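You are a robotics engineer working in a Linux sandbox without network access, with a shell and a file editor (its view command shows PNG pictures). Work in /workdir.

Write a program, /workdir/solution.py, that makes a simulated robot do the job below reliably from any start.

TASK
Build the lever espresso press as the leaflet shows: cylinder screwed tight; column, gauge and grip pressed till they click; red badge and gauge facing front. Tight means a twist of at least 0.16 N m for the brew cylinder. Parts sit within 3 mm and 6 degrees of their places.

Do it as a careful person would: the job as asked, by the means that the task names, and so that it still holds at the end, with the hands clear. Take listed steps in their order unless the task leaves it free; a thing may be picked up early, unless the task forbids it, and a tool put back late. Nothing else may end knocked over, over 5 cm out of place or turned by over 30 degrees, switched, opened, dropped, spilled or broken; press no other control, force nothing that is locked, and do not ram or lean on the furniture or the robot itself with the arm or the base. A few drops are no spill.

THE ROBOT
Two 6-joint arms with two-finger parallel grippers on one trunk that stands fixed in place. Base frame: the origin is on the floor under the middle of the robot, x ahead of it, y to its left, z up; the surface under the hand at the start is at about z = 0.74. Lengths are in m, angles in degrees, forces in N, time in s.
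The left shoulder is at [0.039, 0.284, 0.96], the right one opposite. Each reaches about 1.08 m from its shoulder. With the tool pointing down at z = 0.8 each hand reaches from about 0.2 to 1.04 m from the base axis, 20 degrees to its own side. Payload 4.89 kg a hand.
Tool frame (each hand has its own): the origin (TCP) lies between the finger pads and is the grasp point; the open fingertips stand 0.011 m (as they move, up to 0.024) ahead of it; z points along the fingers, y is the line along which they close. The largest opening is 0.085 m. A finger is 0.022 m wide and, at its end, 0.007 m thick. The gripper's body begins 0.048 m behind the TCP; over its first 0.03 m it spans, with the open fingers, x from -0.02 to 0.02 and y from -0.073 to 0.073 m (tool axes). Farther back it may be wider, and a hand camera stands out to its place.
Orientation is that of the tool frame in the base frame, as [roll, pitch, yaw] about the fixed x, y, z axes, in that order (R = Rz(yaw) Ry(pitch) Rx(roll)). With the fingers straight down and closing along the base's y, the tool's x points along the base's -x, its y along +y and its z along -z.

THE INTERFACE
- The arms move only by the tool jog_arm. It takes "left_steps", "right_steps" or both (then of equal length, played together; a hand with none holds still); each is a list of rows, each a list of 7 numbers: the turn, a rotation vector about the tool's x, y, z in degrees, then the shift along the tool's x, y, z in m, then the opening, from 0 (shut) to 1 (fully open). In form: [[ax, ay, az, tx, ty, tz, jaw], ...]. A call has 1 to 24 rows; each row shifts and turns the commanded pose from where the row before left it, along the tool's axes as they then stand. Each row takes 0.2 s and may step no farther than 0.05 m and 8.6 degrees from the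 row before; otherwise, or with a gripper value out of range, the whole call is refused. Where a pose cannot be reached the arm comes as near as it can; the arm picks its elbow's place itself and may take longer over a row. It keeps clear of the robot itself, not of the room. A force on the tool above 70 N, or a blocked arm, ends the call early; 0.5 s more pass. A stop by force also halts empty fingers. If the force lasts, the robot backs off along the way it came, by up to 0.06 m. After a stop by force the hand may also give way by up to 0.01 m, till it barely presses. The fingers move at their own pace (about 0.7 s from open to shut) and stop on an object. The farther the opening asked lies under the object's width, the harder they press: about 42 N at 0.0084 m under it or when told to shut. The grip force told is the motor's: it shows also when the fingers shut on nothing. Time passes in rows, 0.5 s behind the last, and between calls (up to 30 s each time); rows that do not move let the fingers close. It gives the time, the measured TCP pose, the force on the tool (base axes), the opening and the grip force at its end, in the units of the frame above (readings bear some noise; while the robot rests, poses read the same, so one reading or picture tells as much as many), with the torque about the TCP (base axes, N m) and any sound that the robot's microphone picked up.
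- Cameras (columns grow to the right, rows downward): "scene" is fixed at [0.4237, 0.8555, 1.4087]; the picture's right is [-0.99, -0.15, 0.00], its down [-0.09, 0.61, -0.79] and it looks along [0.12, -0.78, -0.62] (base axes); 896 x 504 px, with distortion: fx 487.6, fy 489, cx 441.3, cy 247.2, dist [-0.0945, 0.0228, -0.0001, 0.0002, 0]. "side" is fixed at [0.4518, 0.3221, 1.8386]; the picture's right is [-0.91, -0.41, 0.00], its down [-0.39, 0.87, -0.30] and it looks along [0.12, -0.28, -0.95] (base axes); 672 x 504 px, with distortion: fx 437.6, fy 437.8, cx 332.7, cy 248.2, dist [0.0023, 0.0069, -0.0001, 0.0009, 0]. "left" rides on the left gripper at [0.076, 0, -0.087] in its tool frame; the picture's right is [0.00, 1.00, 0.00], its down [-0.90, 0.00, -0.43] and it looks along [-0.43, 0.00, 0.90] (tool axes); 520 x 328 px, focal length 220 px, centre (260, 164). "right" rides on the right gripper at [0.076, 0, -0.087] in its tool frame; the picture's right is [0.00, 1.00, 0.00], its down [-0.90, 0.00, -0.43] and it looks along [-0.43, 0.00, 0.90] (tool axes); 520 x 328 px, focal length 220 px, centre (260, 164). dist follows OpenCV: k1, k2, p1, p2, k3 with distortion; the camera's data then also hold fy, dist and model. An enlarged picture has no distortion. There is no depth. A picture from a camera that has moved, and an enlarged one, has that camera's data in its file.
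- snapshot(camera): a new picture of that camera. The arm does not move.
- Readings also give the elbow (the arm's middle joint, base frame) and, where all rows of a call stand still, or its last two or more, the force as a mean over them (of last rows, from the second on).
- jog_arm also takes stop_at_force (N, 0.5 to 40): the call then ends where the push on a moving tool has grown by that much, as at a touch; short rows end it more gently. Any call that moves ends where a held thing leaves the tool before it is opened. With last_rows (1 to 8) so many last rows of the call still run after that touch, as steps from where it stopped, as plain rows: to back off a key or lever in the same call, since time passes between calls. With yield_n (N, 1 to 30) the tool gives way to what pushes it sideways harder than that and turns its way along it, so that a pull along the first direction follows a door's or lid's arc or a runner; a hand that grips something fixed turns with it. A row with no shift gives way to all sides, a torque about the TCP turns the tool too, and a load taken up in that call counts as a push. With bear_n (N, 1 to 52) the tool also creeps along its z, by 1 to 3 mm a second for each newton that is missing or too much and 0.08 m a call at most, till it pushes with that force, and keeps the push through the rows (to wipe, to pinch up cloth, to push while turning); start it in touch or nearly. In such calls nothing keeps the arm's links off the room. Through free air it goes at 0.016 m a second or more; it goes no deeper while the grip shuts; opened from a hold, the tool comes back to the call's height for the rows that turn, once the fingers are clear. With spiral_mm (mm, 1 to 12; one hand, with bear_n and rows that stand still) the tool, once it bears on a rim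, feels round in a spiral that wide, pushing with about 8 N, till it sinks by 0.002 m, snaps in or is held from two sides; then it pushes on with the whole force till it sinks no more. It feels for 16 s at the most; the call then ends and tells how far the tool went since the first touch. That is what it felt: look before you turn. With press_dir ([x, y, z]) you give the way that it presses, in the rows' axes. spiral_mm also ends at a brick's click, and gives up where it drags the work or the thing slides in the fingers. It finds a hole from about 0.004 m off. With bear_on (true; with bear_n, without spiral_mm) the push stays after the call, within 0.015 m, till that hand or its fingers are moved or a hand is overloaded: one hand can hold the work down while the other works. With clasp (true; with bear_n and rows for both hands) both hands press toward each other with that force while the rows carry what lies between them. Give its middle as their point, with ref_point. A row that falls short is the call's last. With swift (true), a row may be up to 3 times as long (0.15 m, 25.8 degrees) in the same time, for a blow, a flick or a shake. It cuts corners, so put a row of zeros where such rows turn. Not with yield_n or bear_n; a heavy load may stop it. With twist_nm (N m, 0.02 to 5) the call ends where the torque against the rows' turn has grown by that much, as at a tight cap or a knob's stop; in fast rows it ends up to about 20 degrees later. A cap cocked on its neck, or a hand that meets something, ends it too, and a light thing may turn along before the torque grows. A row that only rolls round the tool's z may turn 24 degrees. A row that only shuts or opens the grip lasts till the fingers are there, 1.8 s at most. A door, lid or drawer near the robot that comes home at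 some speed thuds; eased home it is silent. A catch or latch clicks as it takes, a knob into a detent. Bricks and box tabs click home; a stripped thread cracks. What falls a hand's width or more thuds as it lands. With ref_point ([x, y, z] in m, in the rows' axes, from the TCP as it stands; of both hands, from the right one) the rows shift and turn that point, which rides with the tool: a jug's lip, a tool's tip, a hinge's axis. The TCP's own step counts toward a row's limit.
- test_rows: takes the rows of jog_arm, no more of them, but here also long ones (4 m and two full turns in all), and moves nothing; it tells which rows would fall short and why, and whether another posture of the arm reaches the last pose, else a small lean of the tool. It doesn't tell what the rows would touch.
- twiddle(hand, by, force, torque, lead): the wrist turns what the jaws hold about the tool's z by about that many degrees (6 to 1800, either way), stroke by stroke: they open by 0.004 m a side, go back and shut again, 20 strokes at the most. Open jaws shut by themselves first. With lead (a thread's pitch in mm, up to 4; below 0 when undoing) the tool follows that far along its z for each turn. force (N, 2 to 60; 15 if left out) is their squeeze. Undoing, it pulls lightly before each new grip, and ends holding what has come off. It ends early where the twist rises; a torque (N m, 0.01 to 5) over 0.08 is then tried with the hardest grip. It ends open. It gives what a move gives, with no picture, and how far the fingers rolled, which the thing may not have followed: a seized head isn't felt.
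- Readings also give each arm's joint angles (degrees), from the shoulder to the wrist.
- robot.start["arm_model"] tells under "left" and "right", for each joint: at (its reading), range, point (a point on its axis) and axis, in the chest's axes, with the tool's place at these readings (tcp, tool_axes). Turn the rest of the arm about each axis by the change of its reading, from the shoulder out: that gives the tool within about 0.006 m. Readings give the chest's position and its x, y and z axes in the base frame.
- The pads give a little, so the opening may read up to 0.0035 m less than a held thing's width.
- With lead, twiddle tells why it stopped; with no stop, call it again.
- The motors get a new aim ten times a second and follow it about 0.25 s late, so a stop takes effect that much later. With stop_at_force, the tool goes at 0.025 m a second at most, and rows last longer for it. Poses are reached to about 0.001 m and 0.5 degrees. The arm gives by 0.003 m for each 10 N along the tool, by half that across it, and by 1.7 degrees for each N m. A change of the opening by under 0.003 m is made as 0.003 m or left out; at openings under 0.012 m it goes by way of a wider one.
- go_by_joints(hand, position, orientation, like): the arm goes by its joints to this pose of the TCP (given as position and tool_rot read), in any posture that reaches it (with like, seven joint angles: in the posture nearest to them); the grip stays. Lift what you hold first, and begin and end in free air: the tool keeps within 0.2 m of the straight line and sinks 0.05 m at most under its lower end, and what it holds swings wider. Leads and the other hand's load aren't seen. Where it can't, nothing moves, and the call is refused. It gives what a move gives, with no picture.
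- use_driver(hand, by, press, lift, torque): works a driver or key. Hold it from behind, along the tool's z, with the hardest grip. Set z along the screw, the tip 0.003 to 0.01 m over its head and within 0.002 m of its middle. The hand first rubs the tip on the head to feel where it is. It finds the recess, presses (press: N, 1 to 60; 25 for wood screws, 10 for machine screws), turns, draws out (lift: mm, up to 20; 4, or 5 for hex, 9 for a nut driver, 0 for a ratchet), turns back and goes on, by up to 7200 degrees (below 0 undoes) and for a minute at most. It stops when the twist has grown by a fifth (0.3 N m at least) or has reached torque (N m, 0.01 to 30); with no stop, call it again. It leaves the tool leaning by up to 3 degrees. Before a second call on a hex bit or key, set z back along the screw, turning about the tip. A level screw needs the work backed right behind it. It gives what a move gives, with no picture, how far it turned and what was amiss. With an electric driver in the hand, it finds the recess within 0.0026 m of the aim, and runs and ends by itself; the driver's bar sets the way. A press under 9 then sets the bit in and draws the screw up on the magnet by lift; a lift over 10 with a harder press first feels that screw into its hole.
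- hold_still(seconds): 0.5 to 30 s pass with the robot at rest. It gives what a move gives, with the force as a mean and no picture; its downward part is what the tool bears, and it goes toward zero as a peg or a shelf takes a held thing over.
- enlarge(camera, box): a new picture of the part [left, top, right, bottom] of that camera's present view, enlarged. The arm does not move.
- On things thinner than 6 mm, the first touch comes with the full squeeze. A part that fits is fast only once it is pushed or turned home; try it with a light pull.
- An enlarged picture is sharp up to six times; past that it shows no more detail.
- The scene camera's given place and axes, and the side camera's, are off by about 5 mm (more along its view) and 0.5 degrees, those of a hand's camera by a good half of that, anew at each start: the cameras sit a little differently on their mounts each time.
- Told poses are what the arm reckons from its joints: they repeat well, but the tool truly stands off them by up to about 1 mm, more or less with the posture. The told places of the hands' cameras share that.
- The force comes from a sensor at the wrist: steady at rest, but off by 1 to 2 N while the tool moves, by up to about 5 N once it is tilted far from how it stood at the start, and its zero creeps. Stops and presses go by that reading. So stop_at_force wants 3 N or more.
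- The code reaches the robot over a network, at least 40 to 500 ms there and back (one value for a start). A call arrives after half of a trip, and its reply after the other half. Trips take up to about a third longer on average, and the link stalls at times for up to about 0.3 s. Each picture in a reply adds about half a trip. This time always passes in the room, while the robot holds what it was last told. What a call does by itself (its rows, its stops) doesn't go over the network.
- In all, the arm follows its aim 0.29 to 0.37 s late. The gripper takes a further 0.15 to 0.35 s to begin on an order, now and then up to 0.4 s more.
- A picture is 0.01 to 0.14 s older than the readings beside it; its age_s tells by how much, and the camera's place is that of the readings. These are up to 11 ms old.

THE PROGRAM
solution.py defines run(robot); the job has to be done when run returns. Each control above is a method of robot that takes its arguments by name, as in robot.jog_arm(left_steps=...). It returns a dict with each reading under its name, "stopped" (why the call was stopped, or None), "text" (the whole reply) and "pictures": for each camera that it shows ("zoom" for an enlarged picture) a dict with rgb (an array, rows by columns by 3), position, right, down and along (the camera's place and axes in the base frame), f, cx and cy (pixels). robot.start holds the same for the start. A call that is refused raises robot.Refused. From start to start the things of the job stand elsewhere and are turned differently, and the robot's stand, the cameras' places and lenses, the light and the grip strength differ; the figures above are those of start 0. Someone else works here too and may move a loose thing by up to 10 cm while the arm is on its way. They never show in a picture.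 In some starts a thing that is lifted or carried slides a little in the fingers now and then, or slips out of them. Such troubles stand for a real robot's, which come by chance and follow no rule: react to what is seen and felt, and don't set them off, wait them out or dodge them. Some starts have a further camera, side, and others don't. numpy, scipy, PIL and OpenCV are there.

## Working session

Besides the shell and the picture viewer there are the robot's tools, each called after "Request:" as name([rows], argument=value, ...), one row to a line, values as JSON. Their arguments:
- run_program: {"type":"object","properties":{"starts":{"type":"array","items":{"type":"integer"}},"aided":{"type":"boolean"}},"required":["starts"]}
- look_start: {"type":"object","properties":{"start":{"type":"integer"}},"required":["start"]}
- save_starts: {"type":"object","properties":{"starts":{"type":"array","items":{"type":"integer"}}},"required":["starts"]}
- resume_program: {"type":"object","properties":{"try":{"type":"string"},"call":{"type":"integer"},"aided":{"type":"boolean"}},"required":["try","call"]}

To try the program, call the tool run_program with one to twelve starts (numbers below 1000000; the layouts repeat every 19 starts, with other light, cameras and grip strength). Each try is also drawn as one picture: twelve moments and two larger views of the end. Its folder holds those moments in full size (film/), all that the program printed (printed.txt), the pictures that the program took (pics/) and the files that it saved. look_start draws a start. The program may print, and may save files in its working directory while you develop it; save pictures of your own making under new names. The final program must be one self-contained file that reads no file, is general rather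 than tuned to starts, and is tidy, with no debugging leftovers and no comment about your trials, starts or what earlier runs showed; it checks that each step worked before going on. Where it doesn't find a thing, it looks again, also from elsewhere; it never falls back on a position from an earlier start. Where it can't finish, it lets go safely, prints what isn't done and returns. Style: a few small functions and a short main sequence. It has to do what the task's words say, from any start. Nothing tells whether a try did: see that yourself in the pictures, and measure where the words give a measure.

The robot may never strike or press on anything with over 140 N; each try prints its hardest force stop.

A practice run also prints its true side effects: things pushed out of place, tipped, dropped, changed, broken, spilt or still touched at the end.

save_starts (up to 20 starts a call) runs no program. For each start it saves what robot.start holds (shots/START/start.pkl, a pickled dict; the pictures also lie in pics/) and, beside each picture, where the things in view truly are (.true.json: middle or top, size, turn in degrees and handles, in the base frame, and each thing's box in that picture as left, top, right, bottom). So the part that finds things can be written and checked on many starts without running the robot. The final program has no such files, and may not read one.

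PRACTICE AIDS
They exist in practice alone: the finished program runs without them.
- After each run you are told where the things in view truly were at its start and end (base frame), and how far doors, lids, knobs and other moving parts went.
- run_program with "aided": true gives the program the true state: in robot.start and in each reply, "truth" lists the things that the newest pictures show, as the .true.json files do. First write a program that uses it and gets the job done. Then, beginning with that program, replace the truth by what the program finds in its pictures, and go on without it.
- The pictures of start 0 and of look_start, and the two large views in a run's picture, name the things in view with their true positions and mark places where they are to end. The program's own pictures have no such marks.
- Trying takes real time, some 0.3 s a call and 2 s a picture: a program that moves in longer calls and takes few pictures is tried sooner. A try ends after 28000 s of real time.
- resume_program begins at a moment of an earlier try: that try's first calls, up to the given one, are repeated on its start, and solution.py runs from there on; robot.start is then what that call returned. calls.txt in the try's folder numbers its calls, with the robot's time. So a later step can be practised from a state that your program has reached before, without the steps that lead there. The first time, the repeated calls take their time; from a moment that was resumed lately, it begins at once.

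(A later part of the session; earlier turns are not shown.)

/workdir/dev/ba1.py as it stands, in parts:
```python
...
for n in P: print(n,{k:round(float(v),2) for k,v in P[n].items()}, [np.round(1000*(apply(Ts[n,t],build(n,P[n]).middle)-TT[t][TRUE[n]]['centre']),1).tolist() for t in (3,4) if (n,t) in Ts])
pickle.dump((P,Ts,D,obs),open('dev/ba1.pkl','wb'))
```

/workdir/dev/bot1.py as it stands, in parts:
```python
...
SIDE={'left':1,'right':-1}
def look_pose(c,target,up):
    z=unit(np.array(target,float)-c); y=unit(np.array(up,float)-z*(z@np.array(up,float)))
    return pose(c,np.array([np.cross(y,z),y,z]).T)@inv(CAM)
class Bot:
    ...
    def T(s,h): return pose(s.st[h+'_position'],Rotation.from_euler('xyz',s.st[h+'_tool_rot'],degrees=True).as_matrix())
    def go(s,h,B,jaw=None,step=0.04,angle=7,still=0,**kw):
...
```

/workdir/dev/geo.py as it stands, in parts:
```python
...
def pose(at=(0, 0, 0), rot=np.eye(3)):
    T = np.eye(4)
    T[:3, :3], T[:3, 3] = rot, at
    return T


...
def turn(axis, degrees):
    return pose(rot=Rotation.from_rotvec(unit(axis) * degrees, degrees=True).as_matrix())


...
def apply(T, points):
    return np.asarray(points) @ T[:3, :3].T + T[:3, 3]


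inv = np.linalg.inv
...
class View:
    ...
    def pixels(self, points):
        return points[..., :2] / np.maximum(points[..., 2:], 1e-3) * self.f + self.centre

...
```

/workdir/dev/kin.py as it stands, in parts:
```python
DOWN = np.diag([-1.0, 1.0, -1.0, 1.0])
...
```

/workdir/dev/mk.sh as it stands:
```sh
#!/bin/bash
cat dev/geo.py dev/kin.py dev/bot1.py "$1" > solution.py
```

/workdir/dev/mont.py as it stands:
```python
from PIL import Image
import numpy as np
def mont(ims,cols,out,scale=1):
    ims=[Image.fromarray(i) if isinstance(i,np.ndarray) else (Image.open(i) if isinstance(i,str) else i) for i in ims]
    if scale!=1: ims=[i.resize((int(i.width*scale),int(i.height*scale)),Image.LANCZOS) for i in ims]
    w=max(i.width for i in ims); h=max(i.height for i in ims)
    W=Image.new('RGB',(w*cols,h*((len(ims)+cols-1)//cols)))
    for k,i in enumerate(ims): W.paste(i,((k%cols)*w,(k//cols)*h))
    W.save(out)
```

View /workdir/tmp.png

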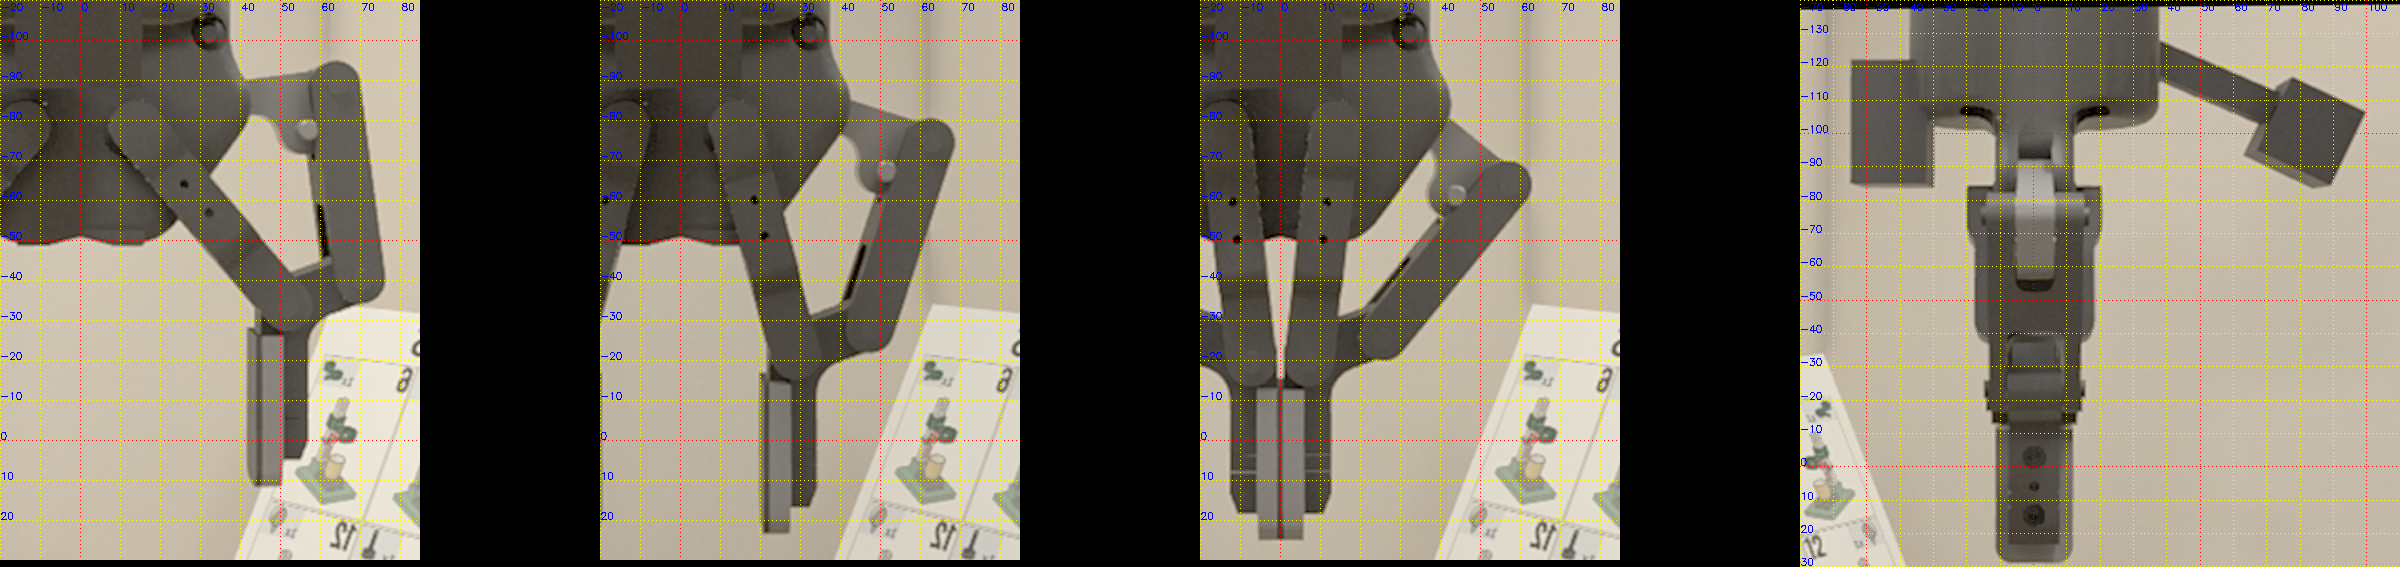

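Request:
run_program(starts=[3], aided=true)

```text
start 3: the program ran to its end; ended at 37 s after 57 calls; force stops 0; side effects: none; picture: runs/007_start3/film.png
truly, at the start (base frame, m): press foot middle [0.511, 0.034, 0.765], turned -81.0 degrees; drip pan middle [0.456, 0.411, 0.757], turned 173.0 degrees; drip grate middle [0.521, 0.275, 0.753], turned -137.0 degrees; enamel beaker middle [0.484, 0.181, 0.774], turned -107.0 degrees; brew arm middle [0.673, 0.216, 0.766], turned -130.0 degrees; press basket middle [0.473, -0.124, 0.764], turned -93.0 degrees; shower plate middle [0.638, -0.38, 0.752], turned 125.0 degrees; heat sleeve middle [0.574, -0.146, 0.764], turned -98.0 degrees; piston middle [0.565, -0.248, 0.782], turned -88.0 degrees; lever middle [0.634, -0.229, 0.759], turned 2.0 degrees; hinge pin middle [0.69, -0.301, 0.758], turned -177.0 degrees; column middle [0.671, 0.33, 0.766], turned 85.0 degrees; brew cylinder middle [0.478, -0.291, 0.777], turned -98.0 degrees; pressure gauge middle [0.552, -0.307, 0.76], turned -138.0 degrees; lever grip middle [0.685, -0.18, 0.762], turned 2.0 degrees; frame board middle [0.588, 0.302, 0.757], turned -92.0 degrees
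truly, at the end (base frame, m): press foot middle [0.511, 0.034, 0.765], turned -81.0 degrees; drip pan middle [0.456, 0.411, 0.757], turned 173.0 degrees; drip grate middle [0.521, 0.275, 0.753], turned -137.0 degrees; enamel beaker middle [0.484, 0.181, 0.774], turned -107.0 degrees; brew arm middle [0.673, 0.216, 0.766], turned -130.0 degrees; press basket middle [0.473, -0.124, 0.764], turned -93.0 degrees; shower plate middle [0.638, -0.38, 0.752], turned 125.0 degrees; heat sleeve middle [0.574, -0.146, 0.764], turned -98.0 degrees; piston middle [0.565, -0.248, 0.782], turned -88.0 degrees; lever middle [0.634, -0.229, 0.759], turned 2.0 degrees; hinge pin middle [0.69, -0.301, 0.758], turned -177.0 degrees; column middle [0.671, 0.33, 0.766], turned 85.0 degrees; brew cylinder middle [0.478, -0.291, 0.777], turned -98.0 degrees; pressure gauge middle [0.552, -0.307, 0.76], turned -138.0 degrees; lever grip middle [0.685, -0.18, 0.762], turned 2.0 degrees; frame board middle [0.588, 0.302, 0.757], turned -92.0 degrees
, 64.2, 85.1, 87.7, 4.9]
[1. 0. 0.] told [ 2.  -0.2  0.1] cam [ 2.1 -0.1] seen [ 2.18 -0.39] [5.3, 46.5, 0.0, 63.8, 84.9, 87.7, 4.9]
[1. 0. 0.] told [ 2.  -0.2  0.1] cam [ 2.14 -0.1 ] seen [ 2.22 -0.35] [5.3, 46.5, 0.0, 63.8, 84.9, 87.7, 4.9]
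[1. 0. 0.] told [ 1.9 -0.2  0.1] cam [ 2.12 -0.12] seen [ 2.21 -0.36] [5.3, 46.5, 0.0, 63.8, 84.9, 87.7, 4.9]
[-1. -0. -0.] told [ 1.9 -0.2  0.1] cam [ 2.12 -0.1 ] seen [ 2.22 -0.37] [5.3, 46.5, 0.0, 63.8, 84.9, 87.7, 4.9]
[-1. -0. -0.] told [ 2.  -0.2  0.1] cam [ 2.12 -0.1 ] seen [ 2.22 -0.35] [5.3, 46.5, 0.0, 63.8, 84.9, 87.7, 4.9]
[-1. -0. -0.] told [ 1.9 -0.2  0.1] cam [ 2.12 -0.1 ] seen [ 2.22 -0.35] [5.3, 46.5, 0.0, 63.8, 84.9, 87.7, 4.9]
[-1. -0. -0.] told [ 1.4 -0.6  0.1] cam [ 1.3  -0.36] seen [ 1.23 -0.68] [5.3, 46.4, 0.0, 64.1, 85.0, 87.7, 4.9]
[-1. -0. -0.] told [ 1.4 -0.6  0.1] cam [ 1.38 -0.36] seen [ 1.26 -0.64] [5.3, 46.4, 0.0, 64.0, 85.0, 87.7, 4.9]
[-1. -0. -0.] told [1.  0.2 0.2] cam [1.1  0.24] seen [ 1.05 -0.05] [5.3, 46.3, 0.0, 64.2, 85.1, 87.7, 4.9]
[-1. -0. -0.] told [ 0.9 -0.1  0. ] cam [1.08 0.16] seen [ 0.95 -0.11] [5.3, 46.3, 0.0, 64.1, 85.1, 87.7, 4.9]
[-1. -0. -0.] told [ 0.9 -0.1  0. ] cam [1.08 0.16] seen [ 0.96 -0.12] [5.3, 46.3, 0.0, 64.1, 85.1, 87.7, 4.9]
[0. 1. 0.] told [ 0.9 -0.1  0. ] cam [1.08 0.14] seen [ 0.96 -0.11] [5.3, 46.3, 0.0, 64.1, 85.1, 87.7, 4.9]
[0. 1. 0.] told [ 0.9 -0.1  0. ] cam [1.08 0.16] seen [ 0.96 -0.12] [5.3, 46.3, 0.0, 64.1, 85.1, 87.7, 4.9]
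[0. 1. 0.] told [0.6 0.8 0. ] cam [0.62 1.  ] seen [0.64 0.87] [5.2, 46.2, 0.0, 64.3, 85.2, 87.8, 4.8]
[0. 1. 0.] told [0.6 0.8 0. ] cam [0.6 1. ] seen [0.62 0.84] [5.2, 46.2, 0.0, 64.3, 85.2, 87.8, 4.8]
[0. 1. 0.] told [0.6 0.8 0. ] cam [0.6  1.02] seen [0.63 0.84] [5.2, 46.2, 0.0, 64.3, 85.2, 87.8, 4.8]
[0. 1. 0.] told [0.6 0.8 0. ] cam [0.6 1. ] seen [0.63 0.81] [5.2, 46.2, 0.0, 64.3, 85.2, 87.8, 4.8]
[0. 1. 0.] told [0.6 0.8 0. ] cam [0.6 1. ] seen [0.64 0.81] [5.2, 46.2, 0.0, 64.3, 85.2, 87.8, 4.8]
[0. 1. 0.] told [0.2 1.9 0.1] cam [0.18 2.08] seen [0.35 1.8 ] [5.2, 46.1, 0.0, 64.4, 85.2, 87.8, 4.8]
[-0. -1. -0.] told [0.2 1.8 0. ] cam [0.16 1.98] seen [0.29 1.77] [5.2, 46.1, 0.0, 64.4, 85.2, 87.8, 4.8]
[-0. -1. -0.] told [0.6 1.1 0. ] cam [0.58 1.12] seen [0.62 0.77] [5.2, 46.2, 0.0, 64.3, 85.1, 87.8, 4.8]
[-0. -1. -0.] told [0.6 1.1 0. ] cam [0.62 1.2 ] seen [0.64 0.84] [5.2, 46.2, 0.0, 64.3, 85.2, 87.8, 4.8]
[-0. -1. -0.] told [0.6 1.1 0. ] cam [0.62 1.2 ] seen [0.64 0.84] [5.2, 46.2, 0.0, 64.3, 85.2, 87.8, 4.8]
```

```bash
cd /workdir
python3 - <<'E'
import sys,pickle
sys.path.insert(0,'dev')
from pmodels import *; from mont import mont
P,Ts,D,obs=pickle.load(open('dev/ba1.pkl','rb'))
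def rg(v,B,z,res=0.5,h=150):
    C=inv(v.told@D[v.hand])@B
    V,U=np.meshgrid(np.arange(h,-h,-res),np.arange(-h,h,res),indexing='ij')
    uv=v.pixels(apply(C,(U[...,None]*X+V[...,None]*Y+z*Z)/1000)).astype(np.float32)
    im=cv2.remap(v.rgb,uv[...,0],uv[...,1],cv2.INTER_CUBIC); im=(255*(im/255.)**0.7).astype(np.uint8)
    for m in range(-h+10,h,20):
        c=(255,0,0) if m%100==0 else (255,255,0)
        x=int((m+h)/res); y=int((h-m)/res)
        im[::4,x]=c; cv2.putText(im,str(m),(x+1,10),0,0.33,(0,255,255),1)
        im[y,::4]=c; cv2.putText(im,str(m),(0,y-1),0,0.33,(0,255,255),1)
    return im
lv=[v for v,i in obs if i==('lever',3)][0]; cl=[v for v,i in obs if i==('column',3)][0]
mont([rg(lv,pose((0.577,-0.248,0.74))@turn(Z,-88),19),rg(cl,pose((0.588,0.302,0.74))@turn(Z,-92),34)],2,'tmp.png')
E
cat > dev/e3.py <<'E'
def run(robot):
    b=Bot(robot)
    def snap(h,box=None):
        r=robot.snapshot(camera=h) if box is None else robot.enlarge(camera=h,box=box)
        P=list(r['pictures'].values())[0]; P.update(hand=h,tools={k:b.T(k) for k in SIDE},widths={k:b.st[k+'_grip_width'] for k in SIDE}); b.pics.append(P)
        for t in r['truth']: TT[t['name']]=t
    TT={t['name']:t for t in robot.start['truth']}
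    b.go('right',pose((0.4,-0.33,1.15))@DOWN)
    for h,ys in [('left',[0.42,0.15]),('right',[-0.1,-0.36])]:
        for k,y in enumerate(ys):
            for x in [0.3,0.5,0.7][::1-2*k]:
                c=np.array([x,y,1.18])
                b.go(h,look_pose(c,c+[0.1,0,-0.44],X))
                snap(h,[87,20,433,238])
        b.go(h,pose((0.4,0.45 if h=='left' else -0.33,1.15))@DOWN)
    pickle.dump((TT,b.pics),open('survey.pkl','wb'))
E
dev/mk.sh dev/e3.py
```

```text
(no output)
```

View /workdir/tmp.png

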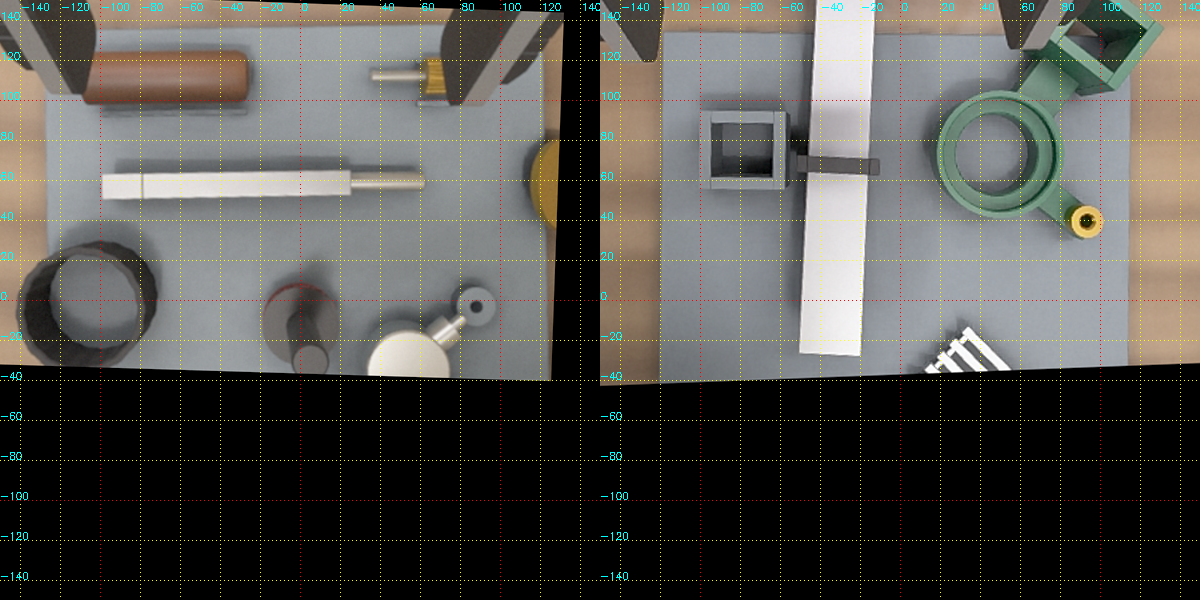

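Request:
run_program(starts=[9], aided=true)

```text
start 9: the program ran to its end; ended at 39 s after 27 calls; force stops 0; side effects: none; picture: runs/008_start9/film.png
truly, at the start (base frame, m): press foot middle [0.366, 0.044, 0.765], turned -77.0 degrees; drip pan middle [0.273, 0.435, 0.757], turned -51.0 degrees; drip grate middle [0.32, 0.31, 0.753], turned -90.0 degrees; enamel beaker middle [0.308, 0.123, 0.765], turned 8.0 degrees; brew arm middle [0.46, 0.285, 0.766], turned 168.0 degrees; press basket middle [0.384, -0.242, 0.764], turned 152.0 degrees; shower plate middle [0.279, -0.237, 0.753], turned 101.0 degrees; heat sleeve middle [0.403, -0.158, 0.764], turned -96.0 degrees; piston middle [0.37, -0.446, 0.754], turned 7.0 degrees; lever middle [0.464, -0.237, 0.759], turned -6.0 degrees; hinge pin middle [0.509, -0.316, 0.758], turned 174.0 degrees; column middle [0.477, 0.458, 0.763], turned 109.0 degrees; brew cylinder middle [0.31, -0.131, 0.777], turned -179.0 degrees; pressure gauge middle [0.484, -0.37, 0.758], turned -69.0 degrees; lever grip middle [0.521, -0.195, 0.762], turned -6.0 degrees; press leaflet middle [0.725, -0.209, 0.873], turned -75.0 degrees
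truly, at the end (base frame, m): press foot middle [0.366, 0.044, 0.765], turned -77.0 degrees; drip pan middle [0.273, 0.435, 0.757], turned -51.0 degrees; drip grate middle [0.32, 0.31, 0.753], turned -90.0 degrees; enamel beaker middle [0.308, 0.123, 0.765], turned 8.0 degrees; brew arm middle [0.46, 0.285, 0.766], turned 168.0 degrees; press basket middle [0.384, -0.242, 0.764], turned 152.0 degrees; shower plate middle [0.279, -0.237, 0.753], turned 101.0 degrees; heat sleeve middle [0.403, -0.158, 0.764], turned -96.0 degrees; piston middle [0.37, -0.446, 0.754], turned 7.0 degrees; lever middle [0.464, -0.237, 0.759], turned -6.0 degrees; hinge pin middle [0.509, -0.316, 0.758], turned 174.0 degrees; column middle [0.477, 0.458, 0.763], turned 109.0 degrees; brew cylinder middle [0.31, -0.131, 0.777], turned -179.0 degrees; pressure gauge middle [0.484, -0.37, 0.758], turned -69.0 degrees; lever grip middle [0.521, -0.195, 0.762], turned -6.0 degrees; lever board middle [0.405, -0.247, 0.749], turned -96.0 degrees
miss right [ 0.755 -0.36   1.079] [0.002  0.4471]
```

```bash
cd /workdir; python3 - <<'E'
import pickle,sys,glob
sys.path.insert(0,'dev')
from mont import mont
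T,out=pickle.load(open(sorted(glob.glob('runs/*/survey.pkl'))[-1],'rb'))
ims=[p['rgb'][::-1,::-1] for p in out]
mont([ims[i] for i in [2,3,8,9,1,4,7,10,0,5,6,11]],4,'tmp2.png',0.8)
E
```

```text
(no output)
```

View /workdir/tmp2.png

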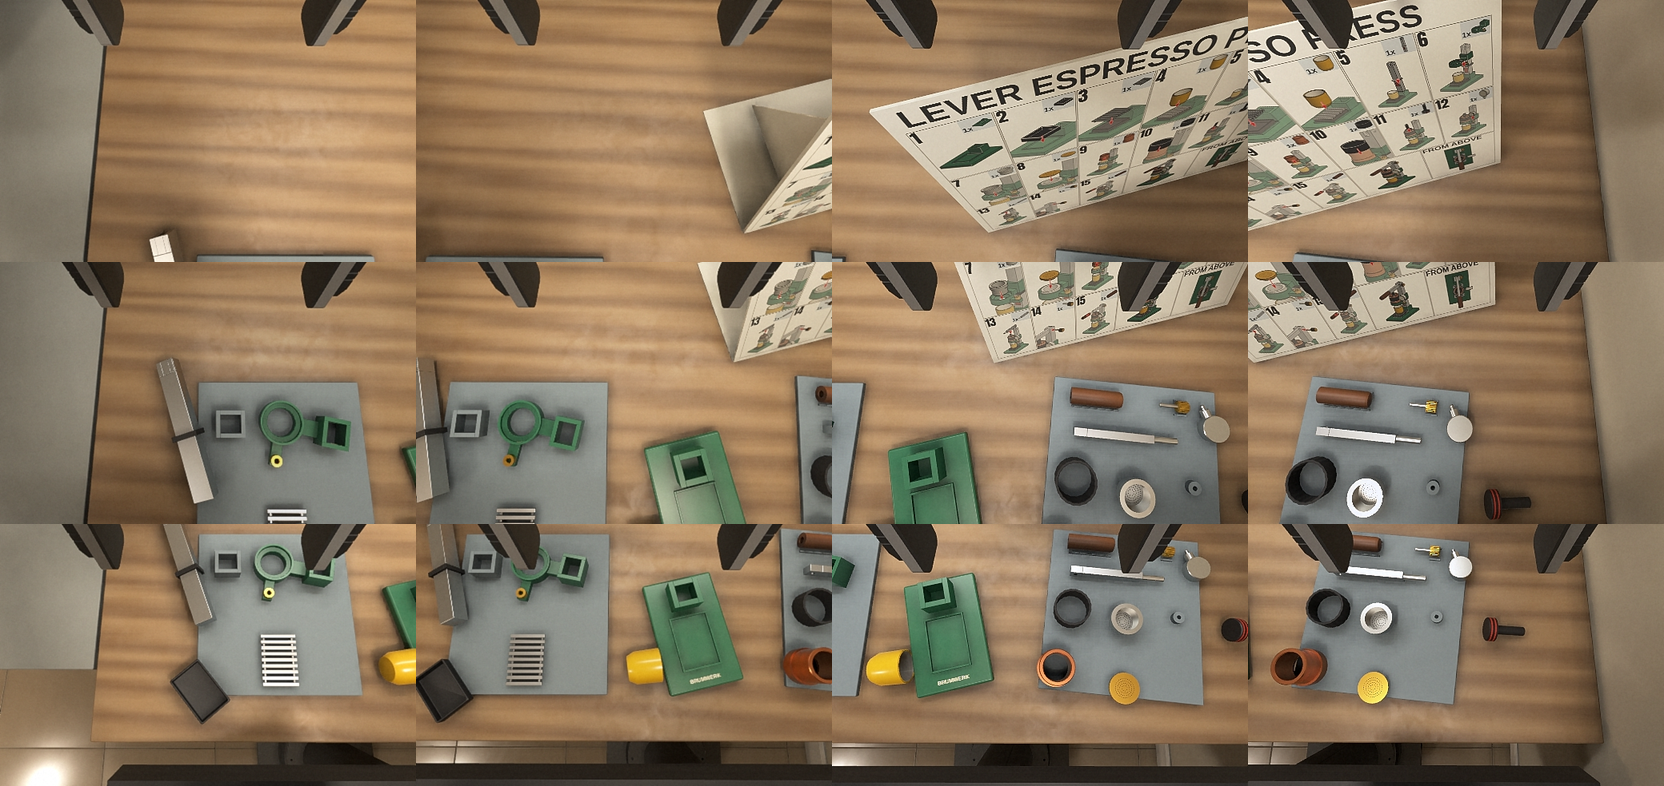

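```bash
cd /workdir; ls dev runs; wc -l dev/*.py; cat dev/geo.py
```

```text
dev:
ba0.pkl
ba0.py
ba1.pkl
ba1.py
base0.py
bot1.py
e1.py
e2.py
e3.py
geo.py
kin.py
mk.sh
mont.py
pmodels.py
rect.py

runs:
002_start0
003_start0
004_start0
005_start3
006_start4
007_start3
008_start9
   51 dev/ba0.py
   27 dev/ba1.py
   40 dev/base0.py
   39 dev/bot1.py
   40 dev/e1.py
   16 dev/e2.py
   16 dev/e3.py
  151 dev/geo.py
   40 dev/kin.py
    9 dev/mont.py
   47 dev/pmodels.py
   13 dev/rect.py
  489 total
import cv2
import numpy as np
from scipy.spatial.transform import Rotation

MM = 0.001
X, Y, Z = np.eye(3)


def unit(v):
    v = np.asarray(v, float)
    return v / (np.linalg.norm(v, axis=-1, keepdims=True) + 1e-12)


def pose(at=(0, 0, 0), rot=np.eye(3)):
    T = np.eye(4)
    T[:3, :3], T[:3, 3] = rot, at
    return T


def shift(x=0.0, y=0.0, z=0.0):
    return pose((x, y, z))


def turn(axis, degrees):
    return pose(rot=Rotation.from_rotvec(unit(axis) * degrees, degrees=True).as_matrix())


def twist(v):
    return pose(v[3:], Rotation.from_rotvec(v[:3]).as_matrix())


def apply(T, points):
    return np.asarray(points) @ T[:3, :3].T + T[:3, 3]


inv = np.linalg.inv


def loft(colour, rings, at=(0, 0, 0), axis=Z):
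    rings = np.array(rings, float)
    if rings.shape[1] == 2:
        a = np.linspace(0, 2 * np.pi, 48, endpoint=False)
        section = rings[:, None, :1] * np.stack([np.cos(a), np.sin(a)], 1)
    else:
        section = rings[:, None, :2] * np.array([(1, 1), (-1, 1), (-1, -1), (1, -1)])
    grid = np.dstack([section, np.broadcast_to(rings[:, -1:], section.shape[:2])])
    return colour, (np.roll(grid, int(np.argmax(axis)) + 1, 2) + at) * MM


def box(colour, a, b, z0, z1, at=(0, 0, 0)):
    return loft(colour, [(0, 0, z0), (a, b, z0), (a, b, z1), (0, 0, z1)], at)


def rod(colour, profile, at=(0, 0, 0), axis=Z):
    return loft(colour, [(0, profile[0][1]), *profile, (0, profile[-1][1])], at, axis)


class Shape:
    def __init__(self, *solids):
        tris, self.colours, edges = [], [], []
        for colour, v in solids:
            nxt, up = np.roll(v, -1, 1), np.roll(v, -1, 0)
            far = np.roll(up, -1, 1)
            n = unit(np.cross(far - v, up - nxt) * 1e6)
            t = np.concatenate([np.stack(c, 2).reshape(-1, 3, 3) for c in ((v, nxt, far), (v, far, up))])
            t = t[np.linalg.norm(np.cross(t[:, 1] - t[:, 0], t[:, 2] - t[:, 0]), axis=1) > 1e-10]
            tris.append(t)
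            self.colours += [colour] * len(t)
            edges += [np.stack(e, 2).reshape(-1, 4, 3) for e in
                      ((v, nxt, n, np.roll(n, 1, 0)), (v, up, n, np.roll(n, 1, 1)))]
        self.tris = np.concatenate(tris)
        a, b, n1, n2 = np.concatenate(edges).transpose(1, 0, 2)
        length = np.linalg.norm(b - a, axis=1)
        real = (length > 1e-5) & n1.any(1) & n2.any(1) & ((n1 * n2).sum(1) < 0.99999)
        count = np.where(real, np.ceil(length / (2.03 * MM)), 0).astype(int)
        k = np.repeat(np.arange(len(a)), count)
        along = (np.arange(len(k)) - np.repeat(np.cumsum(count) - count, count) + 0.5) / count[k]
        self.points = a[k] + (b - a)[k] * along[:, None]
        self.tangents, self.n1, self.n2 = unit(b - a)[k], n1[k], n2[k]
        self.weights = (length[k] / count[k]) / (2 * MM)
        self.sharp = (self.n1 * self.n2).sum(1) < 0.8
        self.corners = np.unique(self.tris.reshape(-1, 3), axis=0)
        self.middle = (self.corners.min(0) + self.corners.max(0)) / 2
        self.radius = np.linalg.norm(self.corners - self.middle, axis=1).max()

    def edges(self, T, others=()):
        """Indices of the edge points that show with the shape at T in the camera's frame."""
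        ray = self.points - inv(T)[:3, 3]
        k = np.flatnonzero(self.sharp | ((ray * self.n1).sum(1) * (ray * self.n2).sum(1) < 0))
        points = apply(T, self.points[k])
        tris = np.concatenate([apply(T, self.tris), *others])
        return k[cover(points, tris).max(1) < 1 + 0.25 * MM / np.linalg.norm(points, axis=1)]


def cover(points, tris):
    """Per point and triangle: the point's distance over that of the triangle on its ray, or 0."""
    a, b, c = tris.transpose(1, 0, 2)
    det = (a * np.cross(b, c)).sum(1)[:, None]
    det[np.abs(det) < 1e-14] = np.inf
    u, v, w = (points @ (np.cross(p, q) / det).T for p, q in ((b, c), (c, a), (a, b)))
    return np.where((u >= 0) & (v >= 0) & (w >= 0), u + v + w, 0)


class View:
    def __init__(self, picture, hand):
        self.hand, self.rgb, self.f = hand, picture['rgb'], picture['f']
        self.centre = np.array([picture['cx'], picture['cy']]) - 0.5
        axes = np.array([picture[k] for k in ('right', 'down', 'along')]).T
        self.told = pose(picture['position'], Rotation.from_matrix(axes).as_matrix())
        self.image = cv2.GaussianBlur(np.sqrt(self.rgb.astype(np.float32) + 4), (0, 0), 0.7)

    def pixels(self, points):
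        return points[..., :2] / np.maximum(points[..., 2:], 1e-3) * self.f + self.centre

    def inside(self, uv, margin=3):
        return ((uv > margin) & (uv < np.array(self.rgb.shape[1::-1]) - 1 - margin)).all(-1)


def match_edges(view, shape, T, reach, others=()):
    """Pairs each visible edge point with the likeliest picture edge within reach (m) of it."""
    k = shape.edges(T, others)
    points = apply(T, shape.points[k])
    uv = view.pixels(points)
    d = view.pixels(points + shape.tangents[k] @ T[:3, :3].T * MM) - uv
    ok = view.inside(uv) & (np.linalg.norm(d, axis=1) > 0.3 * MM * view.f / points[:, 2])
    k, points, uv, d = k[ok], points[ok], uv[ok], unit(d[ok])
    if not len(k):
        return k, np.zeros((0, 3)), np.zeros(0)
    normal = d[:, ::-1] * (1, -1)
    span = max(reach * view.f / np.median(points[:, 2]), 2.0)
    s = np.arange(-np.ceil(span) - 2, np.ceil(span) + 2.1, 0.5)
    line = sum(cv2.remap(view.image, ((uv + t * d)[:, None] + s[:, None] * normal[:, None]).astype(np.float32),
                         None, cv2.INTER_LINEAR, borderMode=cv2.BORDER_REPLICATE) for t in (-3, -1.5, 0, 1.5, 3)) / 5
    g, s = np.linalg.norm(line[:, 3:] - line[:, :-3], axis=2), s[:-3] + 0.75
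    lo, mid, hi = g[:, :-2], g[:, 1:-1], g[:, 2:]
    strength = np.where((mid >= lo) & (mid > hi), mid ** 2 / (mid ** 2 + 0.5 ** 2), 0)
    j = (strength * np.exp(-2 * (s[1:-1] / span) ** 2)).argmax(1)
    i = np.arange(len(k))
    offset = s[1:-1][j] + 0.25 * ((lo - hi) / np.minimum(lo - 2 * mid + hi, -1e-6))[i, j].clip(-2, 2)
    found = (uv + offset[:, None] * normal - view.centre) / view.f
    planes = unit(np.column_stack([normal, -(normal * found).sum(1)]))
    return k, planes, strength[i, j]


def draw(view, shape, T, im=None, others=(), scale=1):
    im = cv2.resize((255 * (view.rgb / 255.) ** 0.75).astype(np.uint8), None, fx=scale, fy=scale, interpolation=cv2.INTER_CUBIC) if im is None else im
    k = shape.edges(T, others)
    uv = (view.pixels(apply(T, shape.points[k])) + 0.5) * scale - 0.5
    for u, v in uv:
        if abs(u) < 5000 and abs(v) < 5000: cv2.circle(im, (int(u * 16), int(v * 16)), 14, (255, 0, 255), -1, cv2.LINE_AA, 4)
    return im
```

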